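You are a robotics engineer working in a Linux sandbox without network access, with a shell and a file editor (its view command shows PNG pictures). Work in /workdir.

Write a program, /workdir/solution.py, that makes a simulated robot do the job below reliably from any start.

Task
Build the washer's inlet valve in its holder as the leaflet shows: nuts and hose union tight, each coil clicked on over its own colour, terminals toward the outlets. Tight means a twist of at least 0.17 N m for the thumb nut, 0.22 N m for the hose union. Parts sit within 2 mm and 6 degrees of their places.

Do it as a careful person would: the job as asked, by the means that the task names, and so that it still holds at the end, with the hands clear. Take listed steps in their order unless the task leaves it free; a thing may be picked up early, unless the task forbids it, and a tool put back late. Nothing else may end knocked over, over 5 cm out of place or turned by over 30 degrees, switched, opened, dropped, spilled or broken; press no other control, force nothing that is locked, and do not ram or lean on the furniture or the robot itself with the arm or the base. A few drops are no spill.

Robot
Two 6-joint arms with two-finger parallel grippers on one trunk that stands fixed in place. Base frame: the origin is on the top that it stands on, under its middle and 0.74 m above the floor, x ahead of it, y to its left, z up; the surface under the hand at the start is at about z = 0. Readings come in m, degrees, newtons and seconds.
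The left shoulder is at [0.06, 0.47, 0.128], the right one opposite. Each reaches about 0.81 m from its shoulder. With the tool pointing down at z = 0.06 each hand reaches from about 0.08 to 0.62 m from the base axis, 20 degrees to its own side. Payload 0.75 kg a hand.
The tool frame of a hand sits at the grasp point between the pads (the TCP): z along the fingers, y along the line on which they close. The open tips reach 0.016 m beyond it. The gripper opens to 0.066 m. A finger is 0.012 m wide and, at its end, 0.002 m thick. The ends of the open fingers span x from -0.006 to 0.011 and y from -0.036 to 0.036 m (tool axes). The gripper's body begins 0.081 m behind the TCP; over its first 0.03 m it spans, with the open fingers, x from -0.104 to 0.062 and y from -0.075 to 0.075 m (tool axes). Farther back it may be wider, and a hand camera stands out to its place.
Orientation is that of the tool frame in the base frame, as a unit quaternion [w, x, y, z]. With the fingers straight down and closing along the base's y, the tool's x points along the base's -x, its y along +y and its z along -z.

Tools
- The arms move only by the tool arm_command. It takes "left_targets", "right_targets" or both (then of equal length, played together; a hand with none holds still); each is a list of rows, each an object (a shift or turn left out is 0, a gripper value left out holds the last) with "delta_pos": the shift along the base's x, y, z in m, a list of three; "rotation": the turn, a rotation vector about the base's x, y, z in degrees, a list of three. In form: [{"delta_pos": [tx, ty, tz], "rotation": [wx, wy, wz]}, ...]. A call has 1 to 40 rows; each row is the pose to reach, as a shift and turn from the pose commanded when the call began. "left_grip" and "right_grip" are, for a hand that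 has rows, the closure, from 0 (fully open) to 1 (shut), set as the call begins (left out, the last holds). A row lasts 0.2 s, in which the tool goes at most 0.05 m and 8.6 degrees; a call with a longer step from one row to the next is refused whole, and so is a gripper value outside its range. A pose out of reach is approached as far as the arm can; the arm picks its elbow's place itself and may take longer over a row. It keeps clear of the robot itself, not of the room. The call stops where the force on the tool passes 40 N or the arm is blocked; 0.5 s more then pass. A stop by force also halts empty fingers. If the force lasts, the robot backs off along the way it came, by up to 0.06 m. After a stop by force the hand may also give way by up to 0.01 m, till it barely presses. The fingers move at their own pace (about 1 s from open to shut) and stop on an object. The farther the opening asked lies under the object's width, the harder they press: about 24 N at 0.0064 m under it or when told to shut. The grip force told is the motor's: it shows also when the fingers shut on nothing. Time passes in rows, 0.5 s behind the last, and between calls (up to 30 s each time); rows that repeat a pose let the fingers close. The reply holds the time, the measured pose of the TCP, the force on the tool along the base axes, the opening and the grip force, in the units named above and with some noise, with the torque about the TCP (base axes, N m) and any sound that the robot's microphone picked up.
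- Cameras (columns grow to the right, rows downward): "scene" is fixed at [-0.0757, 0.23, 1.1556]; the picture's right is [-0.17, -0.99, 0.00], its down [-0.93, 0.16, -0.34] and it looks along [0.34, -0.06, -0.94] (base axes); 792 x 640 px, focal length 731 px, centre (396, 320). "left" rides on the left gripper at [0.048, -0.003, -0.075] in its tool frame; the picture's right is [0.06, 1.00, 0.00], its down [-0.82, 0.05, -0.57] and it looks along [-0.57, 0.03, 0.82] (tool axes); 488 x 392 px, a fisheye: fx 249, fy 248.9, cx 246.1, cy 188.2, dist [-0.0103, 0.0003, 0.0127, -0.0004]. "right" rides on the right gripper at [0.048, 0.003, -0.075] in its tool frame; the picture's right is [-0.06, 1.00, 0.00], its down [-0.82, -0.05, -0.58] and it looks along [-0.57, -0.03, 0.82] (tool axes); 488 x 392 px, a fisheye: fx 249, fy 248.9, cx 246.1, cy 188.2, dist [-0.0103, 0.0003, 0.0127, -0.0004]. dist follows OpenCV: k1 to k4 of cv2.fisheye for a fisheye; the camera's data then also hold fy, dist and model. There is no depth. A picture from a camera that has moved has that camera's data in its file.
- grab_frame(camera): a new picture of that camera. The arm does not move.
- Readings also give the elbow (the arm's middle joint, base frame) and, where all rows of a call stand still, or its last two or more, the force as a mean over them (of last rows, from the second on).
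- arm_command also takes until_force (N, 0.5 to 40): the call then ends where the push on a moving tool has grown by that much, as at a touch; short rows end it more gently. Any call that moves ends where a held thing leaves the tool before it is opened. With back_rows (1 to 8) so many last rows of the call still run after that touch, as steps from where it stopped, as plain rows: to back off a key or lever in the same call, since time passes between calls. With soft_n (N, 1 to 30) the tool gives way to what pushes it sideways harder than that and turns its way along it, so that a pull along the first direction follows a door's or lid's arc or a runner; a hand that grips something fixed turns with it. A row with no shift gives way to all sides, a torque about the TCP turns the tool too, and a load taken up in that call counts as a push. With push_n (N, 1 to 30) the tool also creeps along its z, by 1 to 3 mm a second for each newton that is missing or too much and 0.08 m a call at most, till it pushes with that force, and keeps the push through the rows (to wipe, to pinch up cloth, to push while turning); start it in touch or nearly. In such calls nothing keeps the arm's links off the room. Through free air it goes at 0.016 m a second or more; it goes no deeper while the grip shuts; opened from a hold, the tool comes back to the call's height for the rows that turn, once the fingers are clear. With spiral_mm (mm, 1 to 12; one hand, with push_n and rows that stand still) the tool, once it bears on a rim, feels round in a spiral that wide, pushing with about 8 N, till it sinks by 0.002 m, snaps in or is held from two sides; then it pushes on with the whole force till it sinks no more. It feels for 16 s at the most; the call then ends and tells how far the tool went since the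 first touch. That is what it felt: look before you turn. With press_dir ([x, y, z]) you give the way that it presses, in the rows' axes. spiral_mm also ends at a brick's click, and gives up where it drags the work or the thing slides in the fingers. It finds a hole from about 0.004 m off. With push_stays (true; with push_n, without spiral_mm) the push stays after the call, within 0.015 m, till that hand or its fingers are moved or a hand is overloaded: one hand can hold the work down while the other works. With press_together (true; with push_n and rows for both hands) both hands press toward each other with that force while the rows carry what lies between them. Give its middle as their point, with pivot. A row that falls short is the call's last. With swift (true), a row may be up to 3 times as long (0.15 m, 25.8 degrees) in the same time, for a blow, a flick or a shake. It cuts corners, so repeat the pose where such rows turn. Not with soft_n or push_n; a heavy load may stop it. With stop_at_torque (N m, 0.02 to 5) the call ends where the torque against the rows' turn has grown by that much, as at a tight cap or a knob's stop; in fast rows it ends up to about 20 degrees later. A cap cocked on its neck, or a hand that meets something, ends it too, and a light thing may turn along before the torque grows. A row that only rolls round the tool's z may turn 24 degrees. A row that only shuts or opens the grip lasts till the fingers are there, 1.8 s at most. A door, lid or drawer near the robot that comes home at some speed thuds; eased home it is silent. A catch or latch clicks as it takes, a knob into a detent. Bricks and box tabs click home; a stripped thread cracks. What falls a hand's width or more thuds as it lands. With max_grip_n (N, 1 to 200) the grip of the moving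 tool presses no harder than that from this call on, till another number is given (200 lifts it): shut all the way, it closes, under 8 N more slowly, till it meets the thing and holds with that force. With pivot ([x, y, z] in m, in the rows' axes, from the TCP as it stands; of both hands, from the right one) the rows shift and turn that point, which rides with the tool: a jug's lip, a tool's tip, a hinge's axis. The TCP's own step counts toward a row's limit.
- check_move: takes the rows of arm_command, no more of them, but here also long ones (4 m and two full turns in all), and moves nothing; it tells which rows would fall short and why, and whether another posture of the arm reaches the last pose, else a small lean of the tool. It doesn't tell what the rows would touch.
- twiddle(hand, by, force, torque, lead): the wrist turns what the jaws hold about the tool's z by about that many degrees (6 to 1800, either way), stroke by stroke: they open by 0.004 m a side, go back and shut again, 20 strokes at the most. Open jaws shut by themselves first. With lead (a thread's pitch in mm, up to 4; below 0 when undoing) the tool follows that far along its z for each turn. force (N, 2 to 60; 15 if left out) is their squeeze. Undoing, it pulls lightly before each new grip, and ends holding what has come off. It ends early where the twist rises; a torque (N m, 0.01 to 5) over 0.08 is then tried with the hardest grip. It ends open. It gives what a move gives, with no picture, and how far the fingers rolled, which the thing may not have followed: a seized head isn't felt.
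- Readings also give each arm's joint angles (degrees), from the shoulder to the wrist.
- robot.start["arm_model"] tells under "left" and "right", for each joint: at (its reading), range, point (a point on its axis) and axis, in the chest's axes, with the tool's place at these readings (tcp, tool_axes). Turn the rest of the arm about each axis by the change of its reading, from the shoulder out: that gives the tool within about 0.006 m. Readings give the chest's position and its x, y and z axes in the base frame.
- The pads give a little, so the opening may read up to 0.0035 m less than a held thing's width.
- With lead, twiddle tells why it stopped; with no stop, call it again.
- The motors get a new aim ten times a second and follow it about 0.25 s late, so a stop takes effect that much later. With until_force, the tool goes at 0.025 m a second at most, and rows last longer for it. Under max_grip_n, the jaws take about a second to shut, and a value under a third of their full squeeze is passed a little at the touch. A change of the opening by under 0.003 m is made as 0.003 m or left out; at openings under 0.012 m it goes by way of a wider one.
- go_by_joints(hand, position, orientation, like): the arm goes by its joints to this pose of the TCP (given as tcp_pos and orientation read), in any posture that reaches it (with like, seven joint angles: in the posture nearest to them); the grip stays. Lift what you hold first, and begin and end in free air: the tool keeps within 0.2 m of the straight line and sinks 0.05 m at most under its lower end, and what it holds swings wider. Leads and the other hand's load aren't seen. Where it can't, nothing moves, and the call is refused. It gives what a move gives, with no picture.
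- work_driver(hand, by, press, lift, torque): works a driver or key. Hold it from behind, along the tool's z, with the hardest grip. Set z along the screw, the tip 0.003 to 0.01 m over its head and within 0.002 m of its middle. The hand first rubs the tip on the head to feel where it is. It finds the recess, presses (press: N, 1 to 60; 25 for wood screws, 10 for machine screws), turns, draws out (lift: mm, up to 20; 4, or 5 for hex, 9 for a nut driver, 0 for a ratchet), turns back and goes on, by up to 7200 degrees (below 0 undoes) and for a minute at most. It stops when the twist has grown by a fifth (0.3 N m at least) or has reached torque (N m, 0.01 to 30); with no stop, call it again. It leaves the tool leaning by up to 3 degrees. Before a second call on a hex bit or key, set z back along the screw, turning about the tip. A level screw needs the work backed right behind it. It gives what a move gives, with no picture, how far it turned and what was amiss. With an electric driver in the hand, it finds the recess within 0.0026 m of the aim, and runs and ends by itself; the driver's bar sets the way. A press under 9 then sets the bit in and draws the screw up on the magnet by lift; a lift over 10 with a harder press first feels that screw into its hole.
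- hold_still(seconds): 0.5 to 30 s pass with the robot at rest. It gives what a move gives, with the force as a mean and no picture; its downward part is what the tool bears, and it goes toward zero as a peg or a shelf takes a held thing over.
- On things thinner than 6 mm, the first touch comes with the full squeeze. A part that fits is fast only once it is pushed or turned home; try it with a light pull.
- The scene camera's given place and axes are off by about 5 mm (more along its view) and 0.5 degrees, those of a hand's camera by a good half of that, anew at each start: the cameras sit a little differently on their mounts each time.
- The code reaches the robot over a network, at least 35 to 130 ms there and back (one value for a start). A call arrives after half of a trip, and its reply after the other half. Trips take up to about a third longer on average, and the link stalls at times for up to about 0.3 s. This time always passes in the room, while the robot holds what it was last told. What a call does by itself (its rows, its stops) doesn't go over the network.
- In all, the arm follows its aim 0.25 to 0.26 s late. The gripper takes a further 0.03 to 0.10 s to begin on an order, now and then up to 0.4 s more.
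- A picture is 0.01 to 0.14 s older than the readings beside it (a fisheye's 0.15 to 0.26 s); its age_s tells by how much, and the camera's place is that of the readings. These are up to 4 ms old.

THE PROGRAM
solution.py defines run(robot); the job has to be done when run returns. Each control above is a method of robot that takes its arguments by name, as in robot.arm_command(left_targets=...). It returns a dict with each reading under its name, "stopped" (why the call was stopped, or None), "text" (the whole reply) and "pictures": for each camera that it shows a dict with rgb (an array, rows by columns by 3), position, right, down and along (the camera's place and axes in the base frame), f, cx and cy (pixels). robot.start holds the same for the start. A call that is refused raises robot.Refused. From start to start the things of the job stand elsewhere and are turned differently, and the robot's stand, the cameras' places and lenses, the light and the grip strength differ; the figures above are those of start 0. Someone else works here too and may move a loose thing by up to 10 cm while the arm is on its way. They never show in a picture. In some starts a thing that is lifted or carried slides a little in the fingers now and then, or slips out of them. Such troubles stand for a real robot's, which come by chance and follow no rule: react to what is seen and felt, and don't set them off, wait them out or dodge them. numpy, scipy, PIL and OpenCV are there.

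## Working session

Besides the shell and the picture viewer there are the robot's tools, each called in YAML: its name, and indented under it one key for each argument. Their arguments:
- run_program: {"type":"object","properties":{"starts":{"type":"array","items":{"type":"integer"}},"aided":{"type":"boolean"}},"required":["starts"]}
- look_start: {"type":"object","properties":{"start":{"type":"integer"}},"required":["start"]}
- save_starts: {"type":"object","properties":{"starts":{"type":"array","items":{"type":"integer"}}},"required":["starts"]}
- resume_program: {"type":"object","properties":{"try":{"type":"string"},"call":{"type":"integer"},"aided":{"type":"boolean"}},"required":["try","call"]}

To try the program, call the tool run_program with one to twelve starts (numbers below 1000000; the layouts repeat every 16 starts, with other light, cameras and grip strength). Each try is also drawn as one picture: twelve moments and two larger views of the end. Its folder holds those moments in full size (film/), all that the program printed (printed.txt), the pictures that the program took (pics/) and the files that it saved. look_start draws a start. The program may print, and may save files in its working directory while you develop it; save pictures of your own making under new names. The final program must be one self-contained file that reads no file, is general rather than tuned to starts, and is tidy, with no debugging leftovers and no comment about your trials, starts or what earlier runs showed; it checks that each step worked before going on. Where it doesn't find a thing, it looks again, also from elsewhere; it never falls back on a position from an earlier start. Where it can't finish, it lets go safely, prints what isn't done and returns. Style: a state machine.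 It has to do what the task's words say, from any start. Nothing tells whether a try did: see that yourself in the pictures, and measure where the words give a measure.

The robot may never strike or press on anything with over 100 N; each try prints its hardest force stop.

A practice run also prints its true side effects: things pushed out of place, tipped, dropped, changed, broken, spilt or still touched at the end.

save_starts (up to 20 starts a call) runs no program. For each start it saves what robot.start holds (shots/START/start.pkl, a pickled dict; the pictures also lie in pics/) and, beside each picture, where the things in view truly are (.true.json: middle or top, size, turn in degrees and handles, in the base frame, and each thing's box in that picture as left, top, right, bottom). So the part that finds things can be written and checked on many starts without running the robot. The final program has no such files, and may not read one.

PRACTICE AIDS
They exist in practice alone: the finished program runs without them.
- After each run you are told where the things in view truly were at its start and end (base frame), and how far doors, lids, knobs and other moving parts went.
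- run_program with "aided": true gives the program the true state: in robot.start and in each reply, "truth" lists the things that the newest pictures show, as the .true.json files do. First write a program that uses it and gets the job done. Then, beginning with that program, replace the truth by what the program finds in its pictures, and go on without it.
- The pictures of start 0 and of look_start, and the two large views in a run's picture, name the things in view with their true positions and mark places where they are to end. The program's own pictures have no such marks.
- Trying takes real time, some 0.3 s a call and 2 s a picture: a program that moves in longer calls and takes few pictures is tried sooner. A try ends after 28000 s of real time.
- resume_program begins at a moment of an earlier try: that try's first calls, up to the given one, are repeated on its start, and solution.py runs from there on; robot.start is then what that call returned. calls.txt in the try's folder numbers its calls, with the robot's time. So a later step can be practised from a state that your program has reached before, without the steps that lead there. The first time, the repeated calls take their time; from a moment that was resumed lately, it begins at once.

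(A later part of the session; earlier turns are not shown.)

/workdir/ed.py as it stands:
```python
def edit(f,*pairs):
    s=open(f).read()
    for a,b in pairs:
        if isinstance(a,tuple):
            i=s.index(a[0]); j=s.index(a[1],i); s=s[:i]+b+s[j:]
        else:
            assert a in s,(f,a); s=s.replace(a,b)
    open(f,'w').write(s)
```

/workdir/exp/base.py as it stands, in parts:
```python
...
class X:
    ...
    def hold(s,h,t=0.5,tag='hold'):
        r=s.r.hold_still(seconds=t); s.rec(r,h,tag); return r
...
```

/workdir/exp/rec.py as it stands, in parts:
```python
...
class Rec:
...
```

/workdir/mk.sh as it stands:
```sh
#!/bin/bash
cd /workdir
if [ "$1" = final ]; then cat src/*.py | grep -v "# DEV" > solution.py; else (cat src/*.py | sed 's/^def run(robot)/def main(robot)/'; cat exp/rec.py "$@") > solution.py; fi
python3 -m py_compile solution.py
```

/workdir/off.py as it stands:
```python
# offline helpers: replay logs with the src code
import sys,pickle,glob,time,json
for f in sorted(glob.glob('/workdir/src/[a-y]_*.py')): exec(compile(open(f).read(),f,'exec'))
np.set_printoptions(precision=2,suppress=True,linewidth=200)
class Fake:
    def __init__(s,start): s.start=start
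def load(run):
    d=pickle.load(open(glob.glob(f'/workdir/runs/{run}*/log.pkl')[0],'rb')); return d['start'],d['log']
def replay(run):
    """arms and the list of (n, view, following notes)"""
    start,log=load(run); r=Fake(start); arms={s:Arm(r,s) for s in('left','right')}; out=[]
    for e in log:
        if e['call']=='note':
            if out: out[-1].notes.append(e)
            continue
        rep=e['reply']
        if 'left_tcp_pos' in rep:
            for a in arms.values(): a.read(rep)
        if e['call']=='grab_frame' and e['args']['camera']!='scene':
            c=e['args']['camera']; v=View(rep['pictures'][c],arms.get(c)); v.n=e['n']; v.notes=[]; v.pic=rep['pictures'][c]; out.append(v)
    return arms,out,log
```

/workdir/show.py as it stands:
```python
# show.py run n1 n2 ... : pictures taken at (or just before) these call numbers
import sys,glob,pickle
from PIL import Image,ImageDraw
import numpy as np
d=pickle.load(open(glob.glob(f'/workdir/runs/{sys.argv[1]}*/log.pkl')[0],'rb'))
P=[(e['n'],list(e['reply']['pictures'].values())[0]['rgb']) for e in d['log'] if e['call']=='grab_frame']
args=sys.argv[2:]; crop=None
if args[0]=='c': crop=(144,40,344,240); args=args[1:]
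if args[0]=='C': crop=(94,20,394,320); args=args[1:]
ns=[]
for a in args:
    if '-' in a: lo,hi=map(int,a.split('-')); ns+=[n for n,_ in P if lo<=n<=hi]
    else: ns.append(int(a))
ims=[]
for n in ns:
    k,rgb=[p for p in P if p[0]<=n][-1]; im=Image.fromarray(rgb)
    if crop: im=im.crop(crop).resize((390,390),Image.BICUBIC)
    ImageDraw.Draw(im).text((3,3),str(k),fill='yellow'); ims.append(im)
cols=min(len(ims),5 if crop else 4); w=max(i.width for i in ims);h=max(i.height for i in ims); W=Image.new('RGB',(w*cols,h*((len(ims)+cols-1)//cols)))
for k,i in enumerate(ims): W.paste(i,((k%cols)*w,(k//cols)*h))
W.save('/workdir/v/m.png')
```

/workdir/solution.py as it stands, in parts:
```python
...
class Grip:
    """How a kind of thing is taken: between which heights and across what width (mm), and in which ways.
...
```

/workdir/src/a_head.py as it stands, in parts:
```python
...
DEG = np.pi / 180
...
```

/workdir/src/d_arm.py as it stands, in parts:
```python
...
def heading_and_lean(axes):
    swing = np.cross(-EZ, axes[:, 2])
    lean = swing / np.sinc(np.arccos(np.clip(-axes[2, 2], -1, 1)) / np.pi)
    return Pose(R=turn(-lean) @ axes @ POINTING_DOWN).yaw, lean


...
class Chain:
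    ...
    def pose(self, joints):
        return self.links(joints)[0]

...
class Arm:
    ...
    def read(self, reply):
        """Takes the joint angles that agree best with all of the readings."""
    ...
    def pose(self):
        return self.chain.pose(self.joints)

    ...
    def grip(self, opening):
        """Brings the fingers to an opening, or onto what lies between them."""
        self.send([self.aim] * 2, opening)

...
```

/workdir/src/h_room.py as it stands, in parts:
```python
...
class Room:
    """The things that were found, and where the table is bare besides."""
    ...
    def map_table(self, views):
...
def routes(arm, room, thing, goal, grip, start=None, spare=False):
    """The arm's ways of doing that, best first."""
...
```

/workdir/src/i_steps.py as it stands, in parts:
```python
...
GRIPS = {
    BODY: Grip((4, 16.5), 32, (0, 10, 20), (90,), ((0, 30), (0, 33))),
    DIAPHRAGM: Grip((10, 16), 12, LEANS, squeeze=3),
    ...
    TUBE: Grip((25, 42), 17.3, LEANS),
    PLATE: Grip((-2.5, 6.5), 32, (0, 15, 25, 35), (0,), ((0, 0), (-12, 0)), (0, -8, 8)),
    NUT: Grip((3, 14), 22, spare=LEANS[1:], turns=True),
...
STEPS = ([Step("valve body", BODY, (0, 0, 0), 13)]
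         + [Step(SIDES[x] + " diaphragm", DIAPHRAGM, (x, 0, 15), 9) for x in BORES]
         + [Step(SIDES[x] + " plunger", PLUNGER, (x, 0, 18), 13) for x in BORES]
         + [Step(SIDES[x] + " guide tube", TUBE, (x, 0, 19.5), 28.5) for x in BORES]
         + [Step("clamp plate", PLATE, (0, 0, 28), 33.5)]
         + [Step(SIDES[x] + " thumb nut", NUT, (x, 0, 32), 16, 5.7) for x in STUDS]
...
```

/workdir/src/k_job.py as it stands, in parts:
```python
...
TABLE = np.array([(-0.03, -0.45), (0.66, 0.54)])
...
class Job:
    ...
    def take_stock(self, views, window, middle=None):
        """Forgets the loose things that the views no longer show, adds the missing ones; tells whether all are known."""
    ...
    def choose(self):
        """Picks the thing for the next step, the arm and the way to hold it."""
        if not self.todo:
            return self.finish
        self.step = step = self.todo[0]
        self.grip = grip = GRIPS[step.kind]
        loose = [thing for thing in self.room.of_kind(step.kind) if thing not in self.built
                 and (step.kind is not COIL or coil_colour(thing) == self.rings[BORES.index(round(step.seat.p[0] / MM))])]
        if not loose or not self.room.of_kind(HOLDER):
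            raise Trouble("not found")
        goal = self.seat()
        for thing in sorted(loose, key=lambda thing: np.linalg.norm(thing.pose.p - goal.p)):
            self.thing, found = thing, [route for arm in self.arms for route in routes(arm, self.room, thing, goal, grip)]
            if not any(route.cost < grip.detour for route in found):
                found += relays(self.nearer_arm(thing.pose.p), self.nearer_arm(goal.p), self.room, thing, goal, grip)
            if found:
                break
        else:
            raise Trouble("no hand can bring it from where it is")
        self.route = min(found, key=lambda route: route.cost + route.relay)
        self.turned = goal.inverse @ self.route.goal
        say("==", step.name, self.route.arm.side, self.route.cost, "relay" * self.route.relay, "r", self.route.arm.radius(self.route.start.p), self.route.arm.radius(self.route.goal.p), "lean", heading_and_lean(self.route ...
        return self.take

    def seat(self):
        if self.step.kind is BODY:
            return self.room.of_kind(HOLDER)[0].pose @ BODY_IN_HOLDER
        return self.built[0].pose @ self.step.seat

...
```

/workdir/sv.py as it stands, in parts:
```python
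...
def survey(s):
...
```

```bash
cd /workdir && python3 - <<'E'
from ed import edit
edit('src/i_steps.py',
('Grip((4, 16.5), 32, (0, 10, 20), (90,), ((0, 30), (0, 33)))','Grip((4, 16.5), 32, (0, 10, 20), yaws=(90,), spots=((0, 30), (0, 33)))'),
('Grip((-2.5, 6.5), 32, (0, 15, 25, 35), (0,), ((0, 0), (-12, 0)), (0, -8, 8))','Grip((-2.5, 6.5), 32, (0, 15, 25, 35), spots=((0, 0), (-12, 0)), rolls=(0, -8, 8))'))
E
echo 'python3 -c "import runpy; runpy.run_path(\"solution.py\")"' >> mk.sh; ./mk.sh exp/x.py; cat rm.py sv.py; pip list 2>/dev/null | grep -i -E "flake|lint|mujoco|numba"
```

```text
from sv import *
D={**pickle.load(open('v/det0.pkl','rb')),**pickle.load(open('v/det1.pkl','rb'))}
K={k.name:k for k in (HOLDER,BODY,DIAPHRAGM,RACK,TUBE,PLATE,NUT,STRAINER,SEAL,UNION,COIL)}
N={DIAPHRAGM:3,TUBE:3,NUT:2,COIL:3}
def room_of(s):
    A,V=survey(s); R=Room()
    for n,k in K.items():
        c=sorted([x for x in D[s] if x[0]==n and (k is not STRAINER or x[5][0]<.85)],key=lambda x:-x[4]-x[1])[:N.get(k,1)]
        R.things+=[Thing(k,upright(*x[2],x[3])) for x in c]
    rack,seal=R.of_kind(RACK)[0],R.of_kind(SEAL)[0]; rack.pose=rack.pose@Pose((.0215,0,0)); u=unit((rack.pose.p-seal.pose.p)*(1,1,0))
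    R.things+=[Thing(PLUNGER,Pose(np.r_[(seal.pose.p+u*d*MM)[:2],.005])) for d in (47,87,127)]+[Thing(STAND,R.of_kind(PLATE)[0].pose)]
    R.map_table(V); return A,V,R
if __name__=='__main__':
  ims=[]
  for s in STARTS[int(sys.argv[1])::2]:
    A,V,R=room_of(s); t0=time.time()
    im=Image.fromarray(np.clip(R.free*2500+128,0,255).astype(np.uint8)[::-1,::-1]).convert('RGB'); d=ImageDraw.Draw(im)
    for t in R.things:
        for p in (t.pose(t.kind.outline)[:,:2]-R.LOW)/R.CELL: d.point((im.width-1-p[1],im.height-1-p[0]),fill='red')
    ims.append(im)
    body=R.of_kind(HOLDER)[0].pose@BODY_IN_HOLDER; built=[]; print('start',s,body.p*1000)
    for st in STEPS:
        th=min([t for t in R.of_kind(st.kind) if t not in built],key=lambda t:np.linalg.norm(t.pose.p-body.p)); goal=body@st.seat
        rs=sorted([r for a in A for r in routes(a,R,th,goal,GRIPS[st.kind])],key=lambda r:r.cost)
        if rs:
            r=rs[0]; f=lambda p:'r%.2f h%.0f e%.0f'%(r.arm.radius(p.p),heading_and_lean(p.R)[0]/DEG,r.arm.posture(p)[2]/DEG)
            print('  %-17s %s %.1f lean %s | %s | %s'%(st.name,r.arm.side[0],r.cost,(heading_and_lean(r.hold.R)[1][:2]/DEG).round(),f(r.start@r.hold),f(r.goal@r.hold)))
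        else: print('  %-17s none'%st.name)
        th.pose=goal; built.append(th)
    print(time.time()-t0,flush=True)
  sheet(ims,3,f'v/g{sys.argv[1]}.png')
from off import *
import os
from PIL import Image,ImageDraw
STARTS=[17,18,19,20,22,23,24,26,27,28,30,31]
def survey(s):
    arms,V,log=replay(f'012_start{s}'); A=[arms['left'],arms['right']]; f=f'/workdir/v/cal{s}.pkl'
    if os.path.exists(f):
        for a,e in zip(A,pickle.load(open(f,'rb'))): a.chain,a.mount=with_errors(a,e)
        for v in V: v.place()
        for a in A: a.table_colour=table_colour([v for v in V if v.arm is a])
    else:
        n=calibrate(A,V); e,w,size=calibrate.info; pickle.dump(e,open(f,'wb'))
        print(s,n,'%.2f'%np.median(size),*[f'| {np.degrees(y[:6])} {np.degrees(y[9:11])} {y[11:14]*1000}' for y in e])
    return A,V
def truth(s):
    T={}
    for c in('scene','left','right'):
        for t in json.load(open(f'/workdir/shots/{s}/pics/000_{c}.true.json'))['things']: T[tuple(t['centre'])]=t
    return list(T.values())
def sheet(ims,cols,out='/workdir/v/m.png'):
    w=max(i.width for i in ims);h=max(i.height for i in ims); W=Image.new('RGB',(w*cols,h*((len(ims)+cols-1)//cols)))
    for k,i in enumerate(ims): W.paste(i,((k%cols)*w,(k//cols)*h))
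    W.save(out)
```

```bash
cd /workdir && cat > rm.py <<'E'
# offline: take_stock + choose for every step on the saved surveys
from sv import *
exec(open('/workdir/exp/rec.py').read())
class _R: start=None; Refused=Exception
REC=Rec(_R())
def job_of(s):
    A,V=survey(s); j=object.__new__(Job); j.arms=A; j.arm=A[0]; j.room,j.built,j.todo=Room(),[],list(STEPS); j.surveys=1; j.thing=j.held=None; j.rings=['red','yellow','green']
    ok=j.take_stock(V,TABLE); j.room.map_table(V); return j,ok
if __name__=='__main__':
  _say=say
  for s in map(int,sys.argv[1:]):
    t0=time.time(); say=lambda *a:0; j,ok=job_of(s); print('start',s,ok,'%.0f s'%(time.time()-t0)); out=[]
    while j.todo:
        t0=time.time()
        try: j.choose()
        except Trouble as e: out.append('%s: %s'%(j.todo.pop(0).name,e)); continue
        r=j.route; out.append('%s %s%.1f%s(%d)%s'%(j.step.kind.name[-5:],r.arm.side[0],r.cost,'R'*r.relay,heading_and_lean(r.hold.R)[1][:2].round(2).__abs__().max()/DEG,'[%.0fs]'%(time.time()-t0) if time.time()-t0>3 else '')); j.thing.pose=r.goal
        if not r.relay: j.built.append(j.thing); j.todo.pop(0)
        if len(out)>30: break
    print('  '+'; '.join(out),flush=True)
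E
export OMP_NUM_THREADS=1; (python3 rm.py 17 18 19 20 22 23 > v/rm0.txt 2>&1 & python3 rm.py 24 26 27 28 30 31 > v/rm1.txt 2>&1; wait); cat v/rm0.txt v/rm1.txt
```

```text
Traceback (most recent call last):
  File "/workdir/rm.py", line 12, in <module>
    t0=time.time(); say=lambda *a:0; j,ok=job_of(s); print('start',s,ok,'%.0f s'%(time.time()-t0)); out=[]
                                          ~~~~~~^^^
  File "/workdir/rm.py", line 8, in job_of
    ok=j.take_stock(V,TABLE); j.room.map_table(V); return j,ok
  File "/workdir/src/k_job.py", line 173, in take_stock
    if found: say("found", *found)  # DEV
              ^^^
NameError: name 'say' is not defined
Traceback (most recent call last):
  File "/workdir/rm.py", line 12, in <module>
    t0=time.time(); say=lambda *a:0; j,ok=job_of(s); print('start',s,ok,'%.0f s'%(time.time()-t0)); out=[]
                                          ~~~~~~^^^
  File "/workdir/rm.py", line 8, in job_of
    ok=j.take_stock(V,TABLE); j.room.map_table(V); return j,ok
  File "/workdir/src/k_job.py", line 173, in take_stock
    if found: say("found", *found)  # DEV
              ^^^
NameError: name 'say' is not defined
```

```bash
cd /workdir && sed -i 's/^from sv import \*/exec(open("\/workdir\/off.py").read()); exec(open("\/workdir\/sv.py").read().replace("from off import *",""))/' rm.py && export OMP_NUM_THREADS=1; (python3 rm.py 17 18 19 20 22 23 > v/rm0.txt 2>&1 & python3 rm.py 24 26 27 28 30 31 > v/rm1.txt 2>&1; wait); cat v/rm0.txt v/rm1.txt
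```

```text
start 17 True 25 s
  body l1.4(9); hragm l2.7(0)[5s]; hragm l2.7(0)[3s]; hragm l3.7(14); unger l1.2(0)[3s]; unger l1.9(14)[4s]; unger r1.8(0)[4s];  tube l0.3(0);  tube l0.3(0);  tube l0.3(0); plate r2.9(14); b nut r1.5R(0); b nut l1.5(0); b nut r1.5(0); ainer l1.4(14); seal r2.0R(0); seal l1.7(0); union r0.4R(0); union l0.4(0); coil r0.7R(0); coil l0.6(0); coil r2.2R(0); coil l2.1(0); coil r2.9(0)
start 18 True 23 s
  body l1.0(0); hragm l2.7(0); hragm l2.7(0); hragm l3.4(14); unger l1.9(14)[4s]; unger r1.9(14)[4s]; unger r1.5(0)[3s];  tube l0.3(0);  tube l0.3(0);  tube l0.3(0); plate r3.4(25); b nut l2.4R(14); b nut l1.5(0); b nut r2.5(0); ainer l1.5(14); seal r1.9R(0); seal l1.7(0); union r0.4R(0); union l0.4(0); coil r0.7R(0); coil l0.6(0); coil r2.4R(0); coil l2.1(0); coil r2.6(0)
start 19 True 23 s
  body l1.5(9); hragm l2.7(0)[3s]; hragm l2.7(0)[5s]; hragm l2.7(0); unger l1.9(14)[4s]; unger r1.9(14)[4s]; unger r1.6(0)[3s];  tube l0.3(0);  tube l0.4(0);  tube l0.3(0); plate r3.0(14); b nut r2.6R(14); b nut l1.5(0); b nut r1.5(0); ainer l1.5(14); seal r1.9R(0); seal l1.7(0); union r0.4R(0); union l0.4(0); coil r0.8R(0); coil l0.6(0); coil r2.2R(0); coil l2.2(0); coil r2.6(0)
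start 20 True 22 s
  body l1.5(9); hragm l2.7(0); hragm l2.7(0)[5s]; hragm l2.7(0); unger l1.9(14)[4s]; unger r1.9(14)[4s]; unger r1.2(0)[3s];  tube l0.3(0);  tube l0.6(0);  tube l0.4(0); plate r2.9(14); b nut r1.5R(0); b nut l1.5(0); b nut r2.4R(14); b nut r1.5(0); ainer l0.8(0); seal r2.0R(0); seal l1.7(0); union r0.4R(0); union l0.4(0); coil r0.8R(0); coil l0.7(0); coil r2.3R(0); coil l2.2(0); coil r2.1(0)
start 22 True 23 s
  body l1.0(0); hragm l2.7(0)[5s]; hragm l2.7(0); hragm l2.7(0); unger r2.2(14)[4s]; unger r1.9(14)[4s]; unger r1.2(0)[3s];  tube l0.3(0);  tube l0.3(0);  tube l0.4(0); plate r4.3(14); b nut r1.5R(0); b nut l1.5(0); b nut r1.5(0); ainer l1.2(0); seal r2.0R(0); seal l1.7(0); union r0.4R(0); union l0.4(0); coil l1.9(0); coil r2.3R(0); coil l2.1(0); coil r2.1(0)
start 23 True 23 s
  body l1.4(0); hragm l2.7(0)[5s]; hragm l3.2(0); hragm l3.5(14); unger l1.2(0)[4s]; unger r1.9(14)[5s]; unger r1.2(0)[3s];  tube l0.3(0);  tube l0.3(0);  tube l0.5(0); plate r2.9(14); b nut r2.4R(14); b nut l1.6(0); b nut r2.8R(14); b nut l1.6(0); ainer l1.8(14); seal r2.6R(0); seal l2.1(0); union r0.4R(0); union l0.4(0); coil r0.8R(0); coil l0.7(0); coil r2.3R(0); coil l2.2(0); coil r2.1(0)
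start 24 True 25 s
  body l1.5(9); hragm l2.7(0)[5s]; hragm l2.7(0); hragm l2.7(0); unger l1.3(0)[4s]; unger l1.9(14)[4s]; unger r1.4(0)[4s];  tube l0.3(0);  tube l0.3(0);  tube l0.3(0); plate r4.1(34); b nut r1.5R(0); b nut l1.5(0); b nut r1.5(0); ainer l1.8(14); seal r1.9R(0); seal l1.7(0); union r0.4R(0); union l0.4(0); coil r0.7R(0); coil l0.6(0); coil r2.2R(0); coil l2.2(0); coil r2.5(0)
start 26 True 23 s
  body l1.5(9); hragm l2.7(0)[5s]; hragm l2.7(0)[3s]; hragm l2.7(0)[5s]; unger r1.9(14)[4s]; unger r1.9(14)[5s]; unger r1.2(0)[4s];  tube l0.3(0);  tube l0.4(0);  tube l1.1(0); plate r2.9(0); b nut l1.5(0); b nut r1.5(0); ainer l1.5(14); seal r2.1R(0); seal l1.8(0); union r0.5R(0); union l0.5(0); coil l1.6(0); coil r2.2R(0); coil l2.2(0); coil r2.1(0)
start 27 True 22 s
  body l1.1(0); hragm l2.7(0)[5s]; hragm l2.7(0)[5s]; hragm l3.4(14); unger r1.3(0)[4s]; unger r1.2(0)[3s]; unger r1.2(0)[3s];  tube l0.3(0);  tube l0.3(0);  tube l0.4(0); plate r2.3(0); b nut r1.5R(0); b nut l1.5(0); b nut r1.5(0); ainer l1.1(0); seal r2.2(0); union r0.4(0); coil r0.7(0); coil r2.4(0); coil r2.2(0)
start 28 True 22 s
  body l1.0(0); hragm l2.7(0)[4s]; hragm l2.7(0); hragm l2.7(0); unger l1.9(14)[4s]; unger r1.9(14)[4s]; unger r1.6(0)[4s];  tube l0.3(0);  tube l0.3(0);  tube l0.3(0); plate r3.0(14); b nut l2.4(0); b nut r1.5(0); ainer l1.2(0); seal r1.9R(0); seal l1.7(0); union r0.4R(0); union l0.4(0); coil r0.7R(0); coil l0.6(0); coil r2.2R(0); coil l2.2(0); coil r2.7(0)
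start 30 True 23 s
  body l1.5(9); hragm l2.7(0)[5s]; hragm l2.7(0)[5s]; hragm l3.4(14); unger l1.5(0)[3s]; unger r1.8(0)[4s]; unger r1.2(0)[3s];  tube l0.3(0);  tube l0.3(0);  tube l0.9(0); plate r2.8(0); b nut r2.8R(0); b nut r1.5R(0); b nut l1.5(0); b nut r2.1(0); ainer l1.5(14); seal r1.9R(0)[3s]; seal l1.7(0); union r0.4R(0); union l0.4(0); coil r1.4(0); coil r2.2R(0); coil l2.2(0); coil r2.2(0)
start 31 True 23 s
  body l1.3(0); hragm l2.7(0)[3s]; hragm l2.7(0); hragm l3.2(0); unger l1.2(0)[4s]; unger l1.2(0)[4s]; unger r1.7(0)[5s];  tube l0.3(0);  tube l0.3(0);  tube l0.8(0); plate r4.9(34); b nut r1.5R(0); b nut l1.5(0); b nut r1.5(0); ainer l0.8(0); seal r2.0R(0); seal l1.7(0); union r0.4R(0); union l0.4(0); coil r0.7R(0); coil l0.6(0); coil r2.3R(0); coil l2.1(0); coil r2.8(0)
```

```bash
cd /workdir && python3 - <<'E'
from ed import edit
edit('src/k_job.py',
('''        goal = self.seat()
        for thing in sorted(loose, key=lambda thing: np.linalg.norm(thing.pose.p - goal.p)):
            self.thing, found = thing, [route for arm in self.arms for route in routes(arm, self.room, thing, goal, grip)]
            if not any(route.cost < grip.detour for route in found):
''','''        goal, relayed = self.seat(), self.thing
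        for thing in sorted(loose, key=lambda thing: (thing is not relayed, np.linalg.norm(thing.pose.p - goal.p))):
            self.thing, found = thing, [route for arm in self.arms for route in routes(arm, self.room, thing, goal, grip)]
            if not any(route.cost < grip.detour or thing is relayed for route in found):
'''))
edit('rm.py',("j.built.append(j.thing); j.todo.pop(0)","j.built.append(j.thing); j.todo.pop(0); j.thing=None"))
E
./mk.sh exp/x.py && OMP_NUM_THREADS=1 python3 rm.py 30
```

```text
start 30 True 22 s
  body l1.5(9); hragm l2.7(0)[5s]; hragm l2.7(0)[5s]; hragm l3.4(14); unger l1.5(0)[3s]; unger r1.8(0)[4s]; unger r1.2(0)[3s];  tube l0.3(0);  tube l0.3(0);  tube l0.9(0); plate r2.8(0); b nut r2.8R(0); b nut l2.1(0); b nut r1.5(0); ainer l1.5(14); seal r1.9R(0)[3s]; seal l1.7(0); union r0.4R(0); union l0.4(0); coil r1.4(0); coil r2.2R(0); coil l2.2(0); coil r2.2(0)
```

run_program:
  starts: [32,33,34,35]
  aided: true

```text
start 32: the program ran to its end; ended at 730 s after 359 calls; force stops 0; side effects: none; picture: runs/027_start32/film.png
truly, at the start (base frame, m): valve body middle [0.435, 0.371, 0.024], turned -92.0 degrees; diaphragm middle [0.177, 0.224, 0.008], turned -85.0 degrees; plunger middle [0.188, -0.09, 0.02], turned -123.0 degrees; guide tube middle [0.41, 0.188, 0.021], turned -79.0 degrees; diaphragm middle [0.328, 0.362, 0.008], turned -112.0 degrees; plunger middle [0.166, -0.124, 0.02], turned -123.0 degrees; guide tube middle [0.328, 0.275, 0.021], turned -99.0 degrees; diaphragm middle [0.228, 0.392, 0.008], turned -93.0 degrees; plunger middle [0.144, -0.157, 0.02], turned -123.0 degrees; guide tube middle [0.329, 0.426, 0.021], turned -105.0 degrees; clamp plate middle [0.493, -0.064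, 0.016], turned -100.0 degrees; inlet strainer middle [0.19, 0.314, 0.014], turned -122.0 degrees; seal ring middle [0.118, -0.196, 0.025], turned -123.0 degrees; red coil middle [0.263, -0.257, 0.013], turned -93.0 degrees; yellow coil middle [0.327, -0.078, 0.013], turned -94.0 degrees; green coil middle [0.348, -0.135, 0.013], turned -60.0 degrees
truly, at the end (base frame, m): valve body middle [0.31, 0.079, 0.036], turned -90.0 degrees; diaphragm middle [0.178, 0.223, 0.008], turned -83.0 degrees; plunger middle [0.188, -0.09, 0.02], turned -123.0 degrees; guide tube middle [0.41, 0.188, 0.021], turned -79.0 degrees; diaphragm middle [0.328, 0.362, 0.008], turned -112.0 degrees; plunger middle [0.166, -0.124, 0.02], turned -123.0 degrees; guide tube middle [0.328, 0.275, 0.021], turned -99.0 degrees; diaphragm middle [0.228, 0.392, 0.008], turned -93.0 degrees; plunger middle [0.144, -0.157, 0.02], turned -123.0 degrees; guide tube middle [0.329, 0.426, 0.021], turned -105.0 degrees; clamp plate middle [0.493, -0.064, 0.016], turned -100.0 degrees; inlet strainer middle [0.19, 0.314, 0.014], turned -122.0 degrees; seal ring middle [0.118, -0.196, 0.025], turned -123.0 degrees; red coil middle [0.263, -0.257, 0.013], turned -93.0 degrees; yellow coil middle [0.327, -0.078, 0.013], turned -94.0 degrees; green coil middle [0.348, -0.135, 0.013], turned -60.0 degrees
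0 0.2 0.0]
127/254 hover 2 [0.5 -0.5 14.2 | -0.1 -0.2 0.0]
129/257 dip [0.3 0.8 9.9 | 0.6 0.2 -0.1] [-3.0, 4.2, -1.7]
132/262 down 0.01 [0.7 -0.3 0.5 | -0.2 -0.2 -0.1] [-3.2, 6.1, -0.1]
150/294 placed 0.65 [0.8 -0.4 0.3 | 0.2 -0.4 -0.0]
150/294 rings ['red', 'yellow', 'green']
150/294 == left diaphragm left 2.68  r 0.27 0.42 lean [ 0. -0.]
153/306 look diaphragm [178.2 223.4  -0.1] y-60.0 s0.72 [-0.0 0.0 -0.0 | -0.0 -0.0 -0.0]
left diaphragm: the fingers did not get it
171/338 == left diaphragm left 2.68  r 0.27 0.42 lean [ 0. -0.]
174/350 look diaphragm [178.4 223.3  -0.1] y-60.0 s0.76 [0.3 -0.1 -0.0 | -0.0 -0.0 -0.0]
left diaphragm: the fingers did not get it
195/387 == left diaphragm left 2.68  r 0.27 0.42 lean [ 0. -0.]
198/399 look diaphragm [177.7 223.   -0.1] y-60.0 s0.72 [0.2 0.0 -0.0 | -0.0 -0.0 -0.0]
left diaphragm: the fingers did not get it
217/433 == left diaphragm left 2.68  r 0.27 0.42 lean [ 0. -0.]
220/444 look diaphragm [178.1 223.1  -0.1] y-60.0 s0.73 [0.2 0.2 -0.0 | -0.0 0.0 -0.0]
left diaphragm: the fingers did not get it
237/476 == left diaphragm left 2.68  r 0.27 0.42 lean [ 0. -0.]
240/488 look diaphragm [178.9 223.4  -0.1] y-60.0 s0.75 [0.2 0.2 -0.0 | -0.0 -0.0 -0.0]
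left diaphragm: the fingers did not get it
257/519 == left diaphragm left 2.68  r 0.27 0.42 lean [ 0. -0.]
260/531 look diaphragm [178.6 223.2  -0.1] y-60.0 s0.74 [-0.1 -0.1 -0.0 | -0.0 -0.0 -0.0]
left diaphragm: the fingers did not get it
278/563 == left diaphragm left 2.68  r 0.27 0.42 lean [ 0. -0.]
281/575 look diaphragm [178.6 223.   -0.2] y-60.0 s0.76 [0.2 0.1 -0.0 | -0.0 -0.0 -0.0]
left diaphragm: the fingers did not get it
302/611 == left diaphragm left 2.68  r 0.27 0.42 lean [ 0. -0.]
305/623 look diaphragm [179.  223.4  -0.2] y-60.0 s0.75 [-0.0 0.4 -0.0 | -0.0 -0.0 0.0]
left diaphragm: the fingers did not get it
325/658 == left diaphragm left 2.68  r 0.27 0.42 lean [ 0. -0.]
328/669 look diaphragm [179.5 223.2  -0.2] y-60.0 s0.76 [0.3 0.1 -0.0 | -0.0 -0.0 -0.0]
left diaphragm: the fingers did not get it
346/701 == left diaphragm left 2.68  r 0.27 0.42 lean [ 0. -0.]
349/713 look diaphragm [179.5 223.3  -0.2] y-60.0 s0.73 [-0.1 0.0 -0.0 | -0.0 -0.0 0.0]
left diaphragm: the fingers did not get it
Not done: left diaphragm, middle diaphragm, right diaphragm, left plunger, middle plunger, right plunger, left guide tube, middle guide tube, right guide tube, clamp plate, left thumb nut, right thumb nut, strainer, seal, hose union, middle coil, left coil, right coil

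start 33: the program ran to its end; ended at 764 s after 378 calls; force stops 0; side effects: none; picture: runs/027_start33/film.png
truly, at the start (base frame, m): valve body middle [0.459, 0.303, 0.024], turned -87.0 degrees; diaphragm middle [0.278, 0.252, 0.008], turned -128.0 degrees; plunger middle [0.124, -0.069, 0.02], turned -84.0 degrees; guide tube middle [0.363, 0.253, 0.021], turned -96.0 degrees; diaphragm middle [0.207, 0.215, 0.008], turned -105.0 degrees; plunger middle [0.128, -0.109, 0.02], turned -84.0 degrees; guide tube middle [0.352, 0.307, 0.021], turned -86.0 degrees; diaphragm middle [0.146, 0.367, 0.008], turned -70.0 degrees; plunger middle [0.133, -0.148, 0.02], turned -84.0 degrees; guide tube middle [0.338, 0.386, 0.021], turned -91.0 degrees; clamp plate middle [0.491, -0.103, 0.016], turned -88.0 degrees; inlet strainer middle [0.215, 0.439, 0.014], turned -122.0 degrees; seal ring middle [0.138, -0.195, 0.025], turned -84.0 degrees; red coil middle [0.277, -0.262, 0.013], turned -107.0 degrees; yellow coil middle [0.284, -0.09, 0.013], turned -109.0 degrees; green coil middle [0.233, -0.17, 0.013], turned -69.0 degrees
truly, at the end (base frame, m): valve body middle [0.309, 0.079, 0.036], turned -90.0 degrees; diaphragm middle [0.278, 0.252, 0.008], turned -128.0 degrees; plunger middle [0.124, -0.069, 0.02], turned -84.0 degrees; guide tube middle [0.363, 0.253, 0.021], turned -96.0 degrees; diaphragm middle [0.21, 0.215, 0.008], turned -112.0 degrees; plunger middle [0.128, -0.109, 0.02], turned -84.0 degrees; guide tube middle [0.352, 0.307, 0.021], turned -86.0 degrees; diaphragm middle [0.146, 0.367, 0.008], turned -70.0 degrees; plunger middle [0.133, -0.148, 0.02], turned -84.0 degrees; guide tube middle [0.338, 0.386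, 0.021], turned -91.0 degrees; clamp plate middle [0.491, -0.103, 0.016], turned -88.0 degrees; inlet strainer middle [0.215, 0.439, 0.014], turned -122.0 degrees; seal ring middle [0.138, -0.195, 0.025], turned -84.0 degrees; red coil middle [0.277, -0.262, 0.013], turned -107.0 degrees; yellow coil middle [0.284, -0.09, 0.013], turned -109.0 degrees; green coil middle [0.233, -0.17, 0.013], turned -69.0 degrees
3 0.0 0.1] [-2.3, 3.3, -2.1]
128/261 down 0.01 [0.6 -0.2 0.3 | -0.2 -0.4 -0.1] [-3.2, 6.3, 3.5]
146/293 placed 0.68 [0.3 -0.3 0.2 | 0.1 -0.3 -0.1]
146/293 rings ['red', 'yellow', 'green']
146/293 == left diaphragm left 2.68  r 0.30 0.42 lean [ 0. -0.]
149/306 look diaphragm [217.5 215.4   0. ] y-45.0 s0.79 [0.1 0.3 -0.0 | 0.0 -0.0 -0.0]
left diaphragm: the fingers did not get it
174/348 == left diaphragm left 2.68  r 0.30 0.42 lean [ 0. -0.]
177/360 look diaphragm [217.5 214.9  -0.1] y-45.0 s0.77 [-0.1 0.4 -0.0 | 0.0 -0.0 -0.0]
left diaphragm: the fingers did not get it
200/400 == left diaphragm left 2.68  r 0.30 0.42 lean [ 0. -0.]
203/412 look diaphragm [218.  215.2  -0.1] y-45.0 s0.78 [0.3 0.2 -0.0 | 0.0 -0.0 -0.0]
left diaphragm: the fingers did not get it
221/446 == left diaphragm left 2.68  r 0.30 0.42 lean [ 0. -0.]
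224/457 look diaphragm [218.6 215.3  -0.1] y-45.0 s0.78 [0.3 -0.0 0.0 | 0.0 -0.0 -0.0]
left diaphragm: the fingers did not get it
242/492 == left diaphragm left 2.68  r 0.30 0.42 lean [ 0. -0.]
245/503 look diaphragm [218.6 215.4  -0.1] y-45.0 s0.78 [0.3 0.2 -0.0 | 0.0 -0.0 -0.0]
255/515 gripped 6 0.0087 2.00 0.28 [0.7 0.0 -0.0 | -0.1 0.2 -0.1] [-0.4 0.0 0.5 | 0.0 -0.2 -0.0]
left diaphragm: it slipped out of the fingers
273/546 == left diaphragm left 2.68  r 0.30 0.42 lean [ 0. -0.]
276/558 look diaphragm [218.3 214.8  -0.1] y-45.0 s0.77 [0.0 0.3 -0.0 | -0.0 -0.0 -0.0]
left diaphragm: the fingers did not get it
302/601 == left diaphragm left 2.68  r 0.30 0.42 lean [ 0. -0.]
305/612 look diaphragm [218.6 214.4  -0.2] y-30.0 s0.78 [0.3 0.3 -0.0 | 0.0 -0.0 -0.0]
left diaphragm: the fingers did not get it
325/648 == left diaphragm left 2.68  r 0.30 0.42 lean [ 0. -0.]
328/660 look diaphragm [218.4 214.6  -0.2] y-45.0 s0.79 [0.1 0.3 -0.0 | 0.0 -0.0 -0.0]
left diaphragm: the fingers did not get it
346/694 == left diaphragm left 2.68  r 0.30 0.42 lean [ 0. -0.]
349/705 look diaphragm [218.4 213.7  -0.2] y-30.0 s0.76 [0.0 -0.0 -0.0 | 0.0 -0.0 -0.0]
left diaphragm: the fingers did not get it
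368/740 == left diaphragm left 2.68  r 0.30 0.42 lean [ 0. -0.]
371/751 look diaphragm [218.2 213.8  -0.2] y-30.0 s0.75 [0.1 0.3 -0.0 | 0.0 -0.0 -0.0]
left diaphragm: the fingers did not get it
Not done: left diaphragm, middle diaphragm, right diaphragm, left plunger, middle plunger, right plunger, left guide tube, middle guide tube, right guide tube, clamp plate, left thumb nut, right thumb nut, strainer, seal, hose union, middle coil, left coil, right coil

start 34: the program ran to its end; ended at 758 s after 368 calls; force stops 0; side effects: none; picture: runs/027_start34/film.png
truly, at the start (base frame, m): valve body middle [0.418, 0.372, 0.024], turned -90.0 degrees; diaphragm middle [0.19, 0.253, 0.008], turned -72.0 degrees; plunger middle [0.207, -0.112, 0.02], turned -89.0 degrees; guide tube middle [0.418, 0.191, 0.021], turned -103.0 degrees; diaphragm middle [0.299, 0.267, 0.008], turned -71.0 degrees; plunger middle [0.208, -0.152, 0.02], turned -89.0 degrees; guide tube middle [0.319, 0.318, 0.021], turned -64.0 degrees; diaphragm middle [0.159, 0.344, 0.008], turned -108.0 degrees; plunger middle [0.208, -0.192, 0.02], turned -89.0 degrees; guide tube middle [0.304, 0.388, 0.021], turned -79.0 degrees; clamp plate middle [0.573, -0.123, 0.016], turned -98.0 degrees; inlet strainer middle [0.215, 0.464, 0.014], turned -115.0 degrees; seal ring middle [0.209, -0.239, 0.025], turned -89.0 degrees; red coil middle [0.34, -0.221, 0.013], turned -84.0 degrees; yellow coil middle [0.319, -0.082, 0.013], turned -74.0 degrees; green coil middle [0.334, -0.165, 0.013], turned -100.0 degrees
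truly, at the end (base frame, m): valve body middle [0.309, 0.08, 0.036], turned -90.0 degrees; diaphragm middle [0.19, 0.253, 0.008], turned -72.0 degrees; plunger middle [0.207, -0.112, 0.02], turned -89.0 degrees; guide tube middle [0.418, 0.191, 0.021], turned -103.0 degrees; diaphragm middle [0.301, 0.269, 0.008], turned -52.0 degrees; plunger middle [0.208, -0.152, 0.02], turned -89.0 degrees; guide tube middle [0.319, 0.318, 0.021], turned -64.0 degrees; diaphragm middle [0.159, 0.344, 0.008], turned -108.0 degrees; plunger middle [0.208, -0.192, 0.02], turned -89.0 degrees; guide tube middle [0.304, 0.388, 0.021], turned -79.0 degrees; clamp plate middle [0.573, -0.123, 0.016], turned -98.0 degrees; inlet strainer middle [0.215, 0.464, 0.014], turned -115.0 degrees; seal ring middle [0.209, -0.239, 0.025], turned -89.0 degrees; red coil middle [0.34, -0.221, 0.013], turned -84.0 degrees; yellow coil middle [0.319, -0.082, 0.013], turned -74.0 degrees; green coil middle [0.334, -0.165, 0.013], turned -100.0 degrees
0.1 -0.0]
126/264 hover 2 [0.2 -0.7 14.6 | -0.3 -0.3 -0.1]
127/265 dip [-0.1 1.3 8.5 | 0.3 0.1 -0.1] [3.2, -4.1, 0.3]
129/269 down 0.01 [0.5 -0.1 0.4 | -0.1 -0.2 -0.0] [-1.4, 1.9, 5.0]
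147/302 placed 0.67 [0.5 -0.2 0.3 | 0.0 -0.4 -0.0]
147/302 rings ['red', 'yellow', 'green']
147/302 == left diaphragm left 2.68  r 0.31 0.42 lean [ 0. -0.]
150/314 look diaphragm [300.1 267.7  -0.1] y-75.0 s0.73 [0.3 0.0 -0.0 | -0.0 -0.0 -0.0]
left diaphragm: the fingers did not get it
169/350 == left diaphragm left 2.69  r 0.31 0.42 lean [ 0. -0.]
172/361 look diaphragm [300.4 268.5  -0.2] y-75.0 s0.76 [-0.1 -0.0 -0.0 | -0.0 -0.0 -0.0]
left diaphragm: the fingers did not get it
197/403 == left diaphragm left 2.69  r 0.31 0.42 lean [ 0. -0.]
200/415 look diaphragm [300.2 268.2  -0.2] y-75.0 s0.76 [0.1 -0.2 -0.0 | -0.0 -0.0 -0.0]
left diaphragm: the fingers did not get it
218/447 == left diaphragm left 2.69  r 0.31 0.42 lean [ 0. -0.]
221/459 look diaphragm [300.6 268.6  -0.2] y-75.0 s0.76 [0.5 0.1 -0.0 | -0.0 -0.0 -0.0]
left diaphragm: the fingers did not get it
243/497 == left diaphragm left 2.69  r 0.31 0.42 lean [ 0. -0.]
246/508 look diaphragm [300.7 268.5  -0.2] y-75.0 s0.73 [0.3 0.1 -0.0 | -0.0 -0.0 -0.0]
left diaphragm: the fingers did not get it
264/542 == left diaphragm left 2.69  r 0.31 0.42 lean [ 0. -0.]
267/553 look diaphragm [301.3 269.1  -0.3] y-75.0 s0.72 [0.4 -0.2 0.0 | -0.0 -0.0 -0.0]
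left diaphragm: the fingers did not get it
284/586 == left diaphragm left 2.69  r 0.31 0.42 lean [ 0. -0.]
287/597 look diaphragm [301.5 269.2  -0.3] y-75.0 s0.74 [0.1 0.1 -0.0 | -0.0 -0.0 -0.0]
left diaphragm: the fingers did not get it
308/634 == left diaphragm left 2.69  r 0.31 0.42 lean [ 0. -0.]
311/645 look diaphragm [302.3 269.5  -0.3] y-75.0 s0.76 [0.2 0.2 -0.0 | -0.0 -0.0 -0.0]
left diaphragm: the fingers did not get it
329/678 == left diaphragm left 2.69  r 0.31 0.42 lean [ 0. -0.]
332/689 look diaphragm [302.3 269.6  -0.3] y-75.0 s0.75 [0.4 -0.1 -0.0 | -0.0 -0.0 -0.0]
left diaphragm: the fingers did not get it
351/723 == left diaphragm left 2.69  r 0.31 0.42 lean [ 0. -0.]
354/735 look diaphragm [302.8 269.8  -0.3] y-75.0 s0.78 [0.2 0.2 -0.0 | -0.0 -0.0 -0.0]
left diaphragm: the fingers did not get it
Not done: left diaphragm, middle diaphragm, right diaphragm, left plunger, middle plunger, right plunger, left guide tube, middle guide tube, right guide tube, clamp plate, left thumb nut, right thumb nut, strainer, seal, hose union, middle coil, left coil, right coil

start 35: the program ran to its end; ended at 747 s after 377 calls; force stops 0; side effects: none; picture: runs/027_start35/film.png
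truly, at the start (base frame, m): valve body middle [0.432, 0.35, 0.024], turned -92.0 degrees; diaphragm middle [0.188, 0.238, 0.008], turned -79.0 degrees; plunger middle [0.19, -0.106, 0.02], turned -77.0 degrees; guide tube middle [0.317, 0.241, 0.021], turned -87.0 degrees; diaphragm middle [0.232, 0.244, 0.008], turned -67.0 degrees; plunger middle [0.199, -0.145, 0.02], turned -77.0 degrees; guide tube middle [0.202, 0.304, 0.021], turned -109.0 degrees; diaphragm middle [0.278, 0.387, 0.008], turned -78.0 degrees; plunger middle [0.208, -0.184, 0.02], turned -77.0 degrees; guide tube middle [0.329, 0.325, 0.021], turned -92.0 degrees; clamp plate middle [0.473, -0.246, 0.016], turned -88.0 degrees; inlet strainer middle [0.128, 0.327, 0.014], turned -54.0 degrees; seal ring middle [0.219, -0.23, 0.025], turned -77.0 degrees; red coil middle [0.326, -0.248, 0.013], turned -104.0 degrees; yellow coil middle [0.31, -0.1, 0.013], turned -114.0 degrees; green coil middle [0.318, -0.16, 0.013], turned -107.0 degrees
truly, at the end (base frame, m): valve body middle [0.309, 0.079, 0.036], turned -90.0 degrees; diaphragm middle [0.188, 0.238, 0.008], turned -79.0 degrees; plunger middle [0.19, -0.106, 0.02], turned -77.0 degrees; guide tube middle [0.317, 0.241, 0.021], turned -87.0 degrees; diaphragm middle [0.195, 0.157, 0.008], turned -68.0 degrees; plunger middle [0.199, -0.145, 0.02], turned -77.0 degrees; guide tube middle [0.202, 0.304, 0.021], turned -109.0 degrees; diaphragm middle [0.278, 0.387, 0.008], turned -78.0 degrees; plunger middle [0.208, -0.184, 0.02], turned -77.0 degrees; clamp plate middle [0.473, -0.246, 0.016], turned -88.0 degrees; inlet strainer middle [0.128, 0.327, 0.014], turned -54.0 degrees; seal ring middle [0.219, -0.23, 0.025], turned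 -77.0 degrees; red coil middle [0.326, -0.248, 0.013], turned -104.0 degrees; yellow coil middle [0.31, -0.1, 0.013], turned -114.0 degrees; green coil middle [0.318, -0.16, 0.013], turned -107.0 degrees; thumb nut middle [0.417, -0.095, 0.008], turned -101.0 degrees
.5 -0.4 0.2 | 0.1 -0.3 0.1]
171/315 rings ['red', 'yellow', 'green']
171/315 == left diaphragm left 2.68  r 0.28 0.42 lean [ 0. -0.]
174/325 look diaphragm [226.2 244.5   0.1] y-30.0 s0.01 [0.2 -0.0 0.0 | 0.0 -0.0 0.0]
left diaphragm: it is no longer where it was
189/353 forgot diaphragm [225.7 244.4   0.1] y-0.0 s0.01
189/353 found diaphragm [184.5 157.1  -0.1] y0.0 s0.78
189/353 == left diaphragm left 2.68  r 0.34 0.42 lean [ 0. -0.]
192/367 look diaphragm [184.7 157.2  -0.1] y-90.0 s0.75 [0.1 0.1 0.0 | -0.0 -0.0 0.0]
left diaphragm: the fingers did not get it
210/398 == left diaphragm left 2.68  r 0.34 0.42 lean [ 0. -0.]
213/411 look diaphragm [184.8 157.1   0. ] y-90.0 s0.74 [0.3 -0.0 0.0 | -0.0 -0.0 -0.0]
left diaphragm: the fingers did not get it
230/442 == left diaphragm left 2.68  r 0.34 0.42 lean [ 0. -0.]
233/454 look diaphragm [185.7 157.    0. ] y-90.0 s0.75 [0.3 0.1 -0.0 | -0.0 -0.0 -0.0]
left diaphragm: the fingers did not get it
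250/484 == left diaphragm left 2.68  r 0.34 0.42 lean [ 0. -0.]
253/498 look diaphragm [186.1 156.7   0. ] y-90.0 s0.74 [0.3 -0.3 0.0 | -0.0 -0.0 -0.0]
left diaphragm: the fingers did not get it
270/528 == left diaphragm left 2.68  r 0.34 0.42 lean [ 0. -0.]
273/541 look diaphragm [185.9 156.8   0. ] y-90.0 s0.72 [0.3 0.1 0.0 | -0.0 -0.0 -0.0]
left diaphragm: the fingers did not get it
293/575 == left diaphragm left 2.68  r 0.34 0.42 lean [ 0. -0.]
296/588 look diaphragm [186.4 156.7   0.1] y-90.0 s0.70 [0.3 -0.4 -0.0 | -0.0 -0.0 0.0]
left diaphragm: the fingers did not get it
313/618 == left diaphragm left 2.68  r 0.34 0.42 lean [ 0. -0.]
316/631 look diaphragm [187.3 157.2   0.1] y-90.0 s0.75 [0.3 0.0 -0.0 | -0.0 -0.0 -0.0]
322/638 gripped 2 0.0085 1.60 0.29 [-0.1 -0.8 0.9 | 0.1 -0.0 -0.0] [-0.3 0.0 -0.3 | 0.0 -0.4 -0.0]
left diaphragm: it slipped out of the fingers
340/668 == left diaphragm left 2.69  r 0.34 0.42 lean [ 0. -0.]
343/681 look diaphragm [189.7 157.1  -0.1] y-90.0 s0.75 [0.4 0.0 -0.0 | -0.0 -0.0 -0.0]
left diaphragm: the fingers did not get it
368/721 == left diaphragm left 2.69  r 0.34 0.42 lean [ 0. -0.]
371/734 look diaphragm [190.  157.3  -0.1] y-90.0 s0.75 [0.2 -0.2 -0.0 | -0.0 -0.0 -0.0]
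left diaphragm: the fingers did not get it
Not done: left diaphragm, middle diaphragm, right diaphragm, left plunger, middle plunger, right plunger, left guide tube, middle guide tube, right guide tube, clamp plate, left thumb nut, right thumb nut, strainer, seal, hose union, middle coil, left coil, right coil
```

```bash
cd /workdir && cat > t.py <<'E'
from off import *
for run in ('027_start32','027_start33','027_start35','014_start17','015_start17'):
    start,log=load(run); out=[]
    for e in log:
        if e['call']=='arm_command' and 'left_grip' in e['args']:
            g=(1-e['args']['left_grip'])*66
            if g<20: out.append('%d ask%.1f got%.1f F%.1f%s'%(e['n'],g,e['reply']['left_opening']*1000,e['reply']['left_grasp_force'],' max%s'%e['args']['max_grip_n'] if 'max_grip_n' in e['args'] else ''))
    print(run,'; '.join(out[:14]))
E
python3 t.py; python3 show.py 027_start33 c 149 253-256
```

```text
027_start32 116 ask0.0 got31.3 F32.6; 156 ask9.0 got9.2 F1.0; 158 ask17.0 got17.1 F0.2; 180 ask9.0 got9.2 F1.3; 182 ask17.0 got17.3 F0.0; 202 ask9.0 got9.0 F1.5; 204 ask17.0 got16.9 F0.0; 222 ask9.0 got8.8 F0.3; 224 ask17.0 got17.3 F0.0; 242 ask9.0 got9.2 F1.2; 244 ask17.0 got17.3 F0.1; 263 ask9.0 got9.0 F1.3; 265 ask17.0 got16.9 F0.0; 287 ask9.0 got5.2 F21.7
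027_start33 115 ask0.0 got31.5 F22.8; 159 ask9.0 got9.1 F1.6; 161 ask17.0 got17.1 F0.1; 185 ask9.0 got9.1 F1.9; 187 ask17.0 got17.1 F0.1; 206 ask9.0 got9.5 F1.7; 208 ask17.0 got17.5 F0.1; 227 ask9.0 got9.5 F1.4; 229 ask17.0 got17.5 F0.0; 253 ask9.0 got9.9 F1.9; 260 ask17.0 got16.7 F0.0; 287 ask9.0 got8.4 F0.2; 289 ask17.0 got16.7 F0.1; 310 ask9.0 got9.5 F1.9
027_start35 120 ask0.0 got31.3 F33.4; 195 ask9.0 got9.2 F1.6; 197 ask17.0 got17.0 F0.0; 215 ask9.0 got9.2 F2.0; 217 ask17.0 got17.0 F0.1; 235 ask9.0 got8.5 F2.1; 237 ask17.0 got16.7 F0.0; 255 ask9.0 got9.2 F1.9; 257 ask17.0 got17.0 F0.1; 278 ask9.0 got8.8 F1.5; 280 ask17.0 got16.7 F0.0; 298 ask9.0 got7.5 F1.5; 300 ask17.0 got16.7 F0.0; 320 ask9.0 got9.9 F2.0
014_start17 116 ask0.0 got31.6 F23.6 max200; 157 ask0.0 got4.9 F24.0 max200; 181 ask17.0 got16.9 F0.0 max200; 192 ask0.0 got4.9 F23.7 max200; 216 ask17.0 got17.0 F0.1 max200; 226 ask0.0 got4.9 F24.3 max200; 250 ask17.0 got16.9 F0.0 max200
015_start17 162 ask0.0 got6.2 F9.2 max3; 189 ask17.0 got17.2 F0.0 max200; 198 ask0.0 got6.2 F10.0 max3; 228 ask17.0 got17.2 F0.0 max200; 240 ask0.0 got7.2 F4.0 max3; 266 ask17.0 got17.0 F0.1 max200; 271 ask17.0 got17.4 F0.1; 278 ask0.0 got5.9 F23.9 max200; 301 ask12.0 got11.8 F0.0 max200; 306 ask17.0 got16.8 F0.1; 315 ask0.0 got5.9 F23.9 max200; 338 ask12.0 got11.8 F0.0 max200; 395 ask0.0 got16.5 F23.8 max200; 446 ask0.0 got16.3 F24.1 max200
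```

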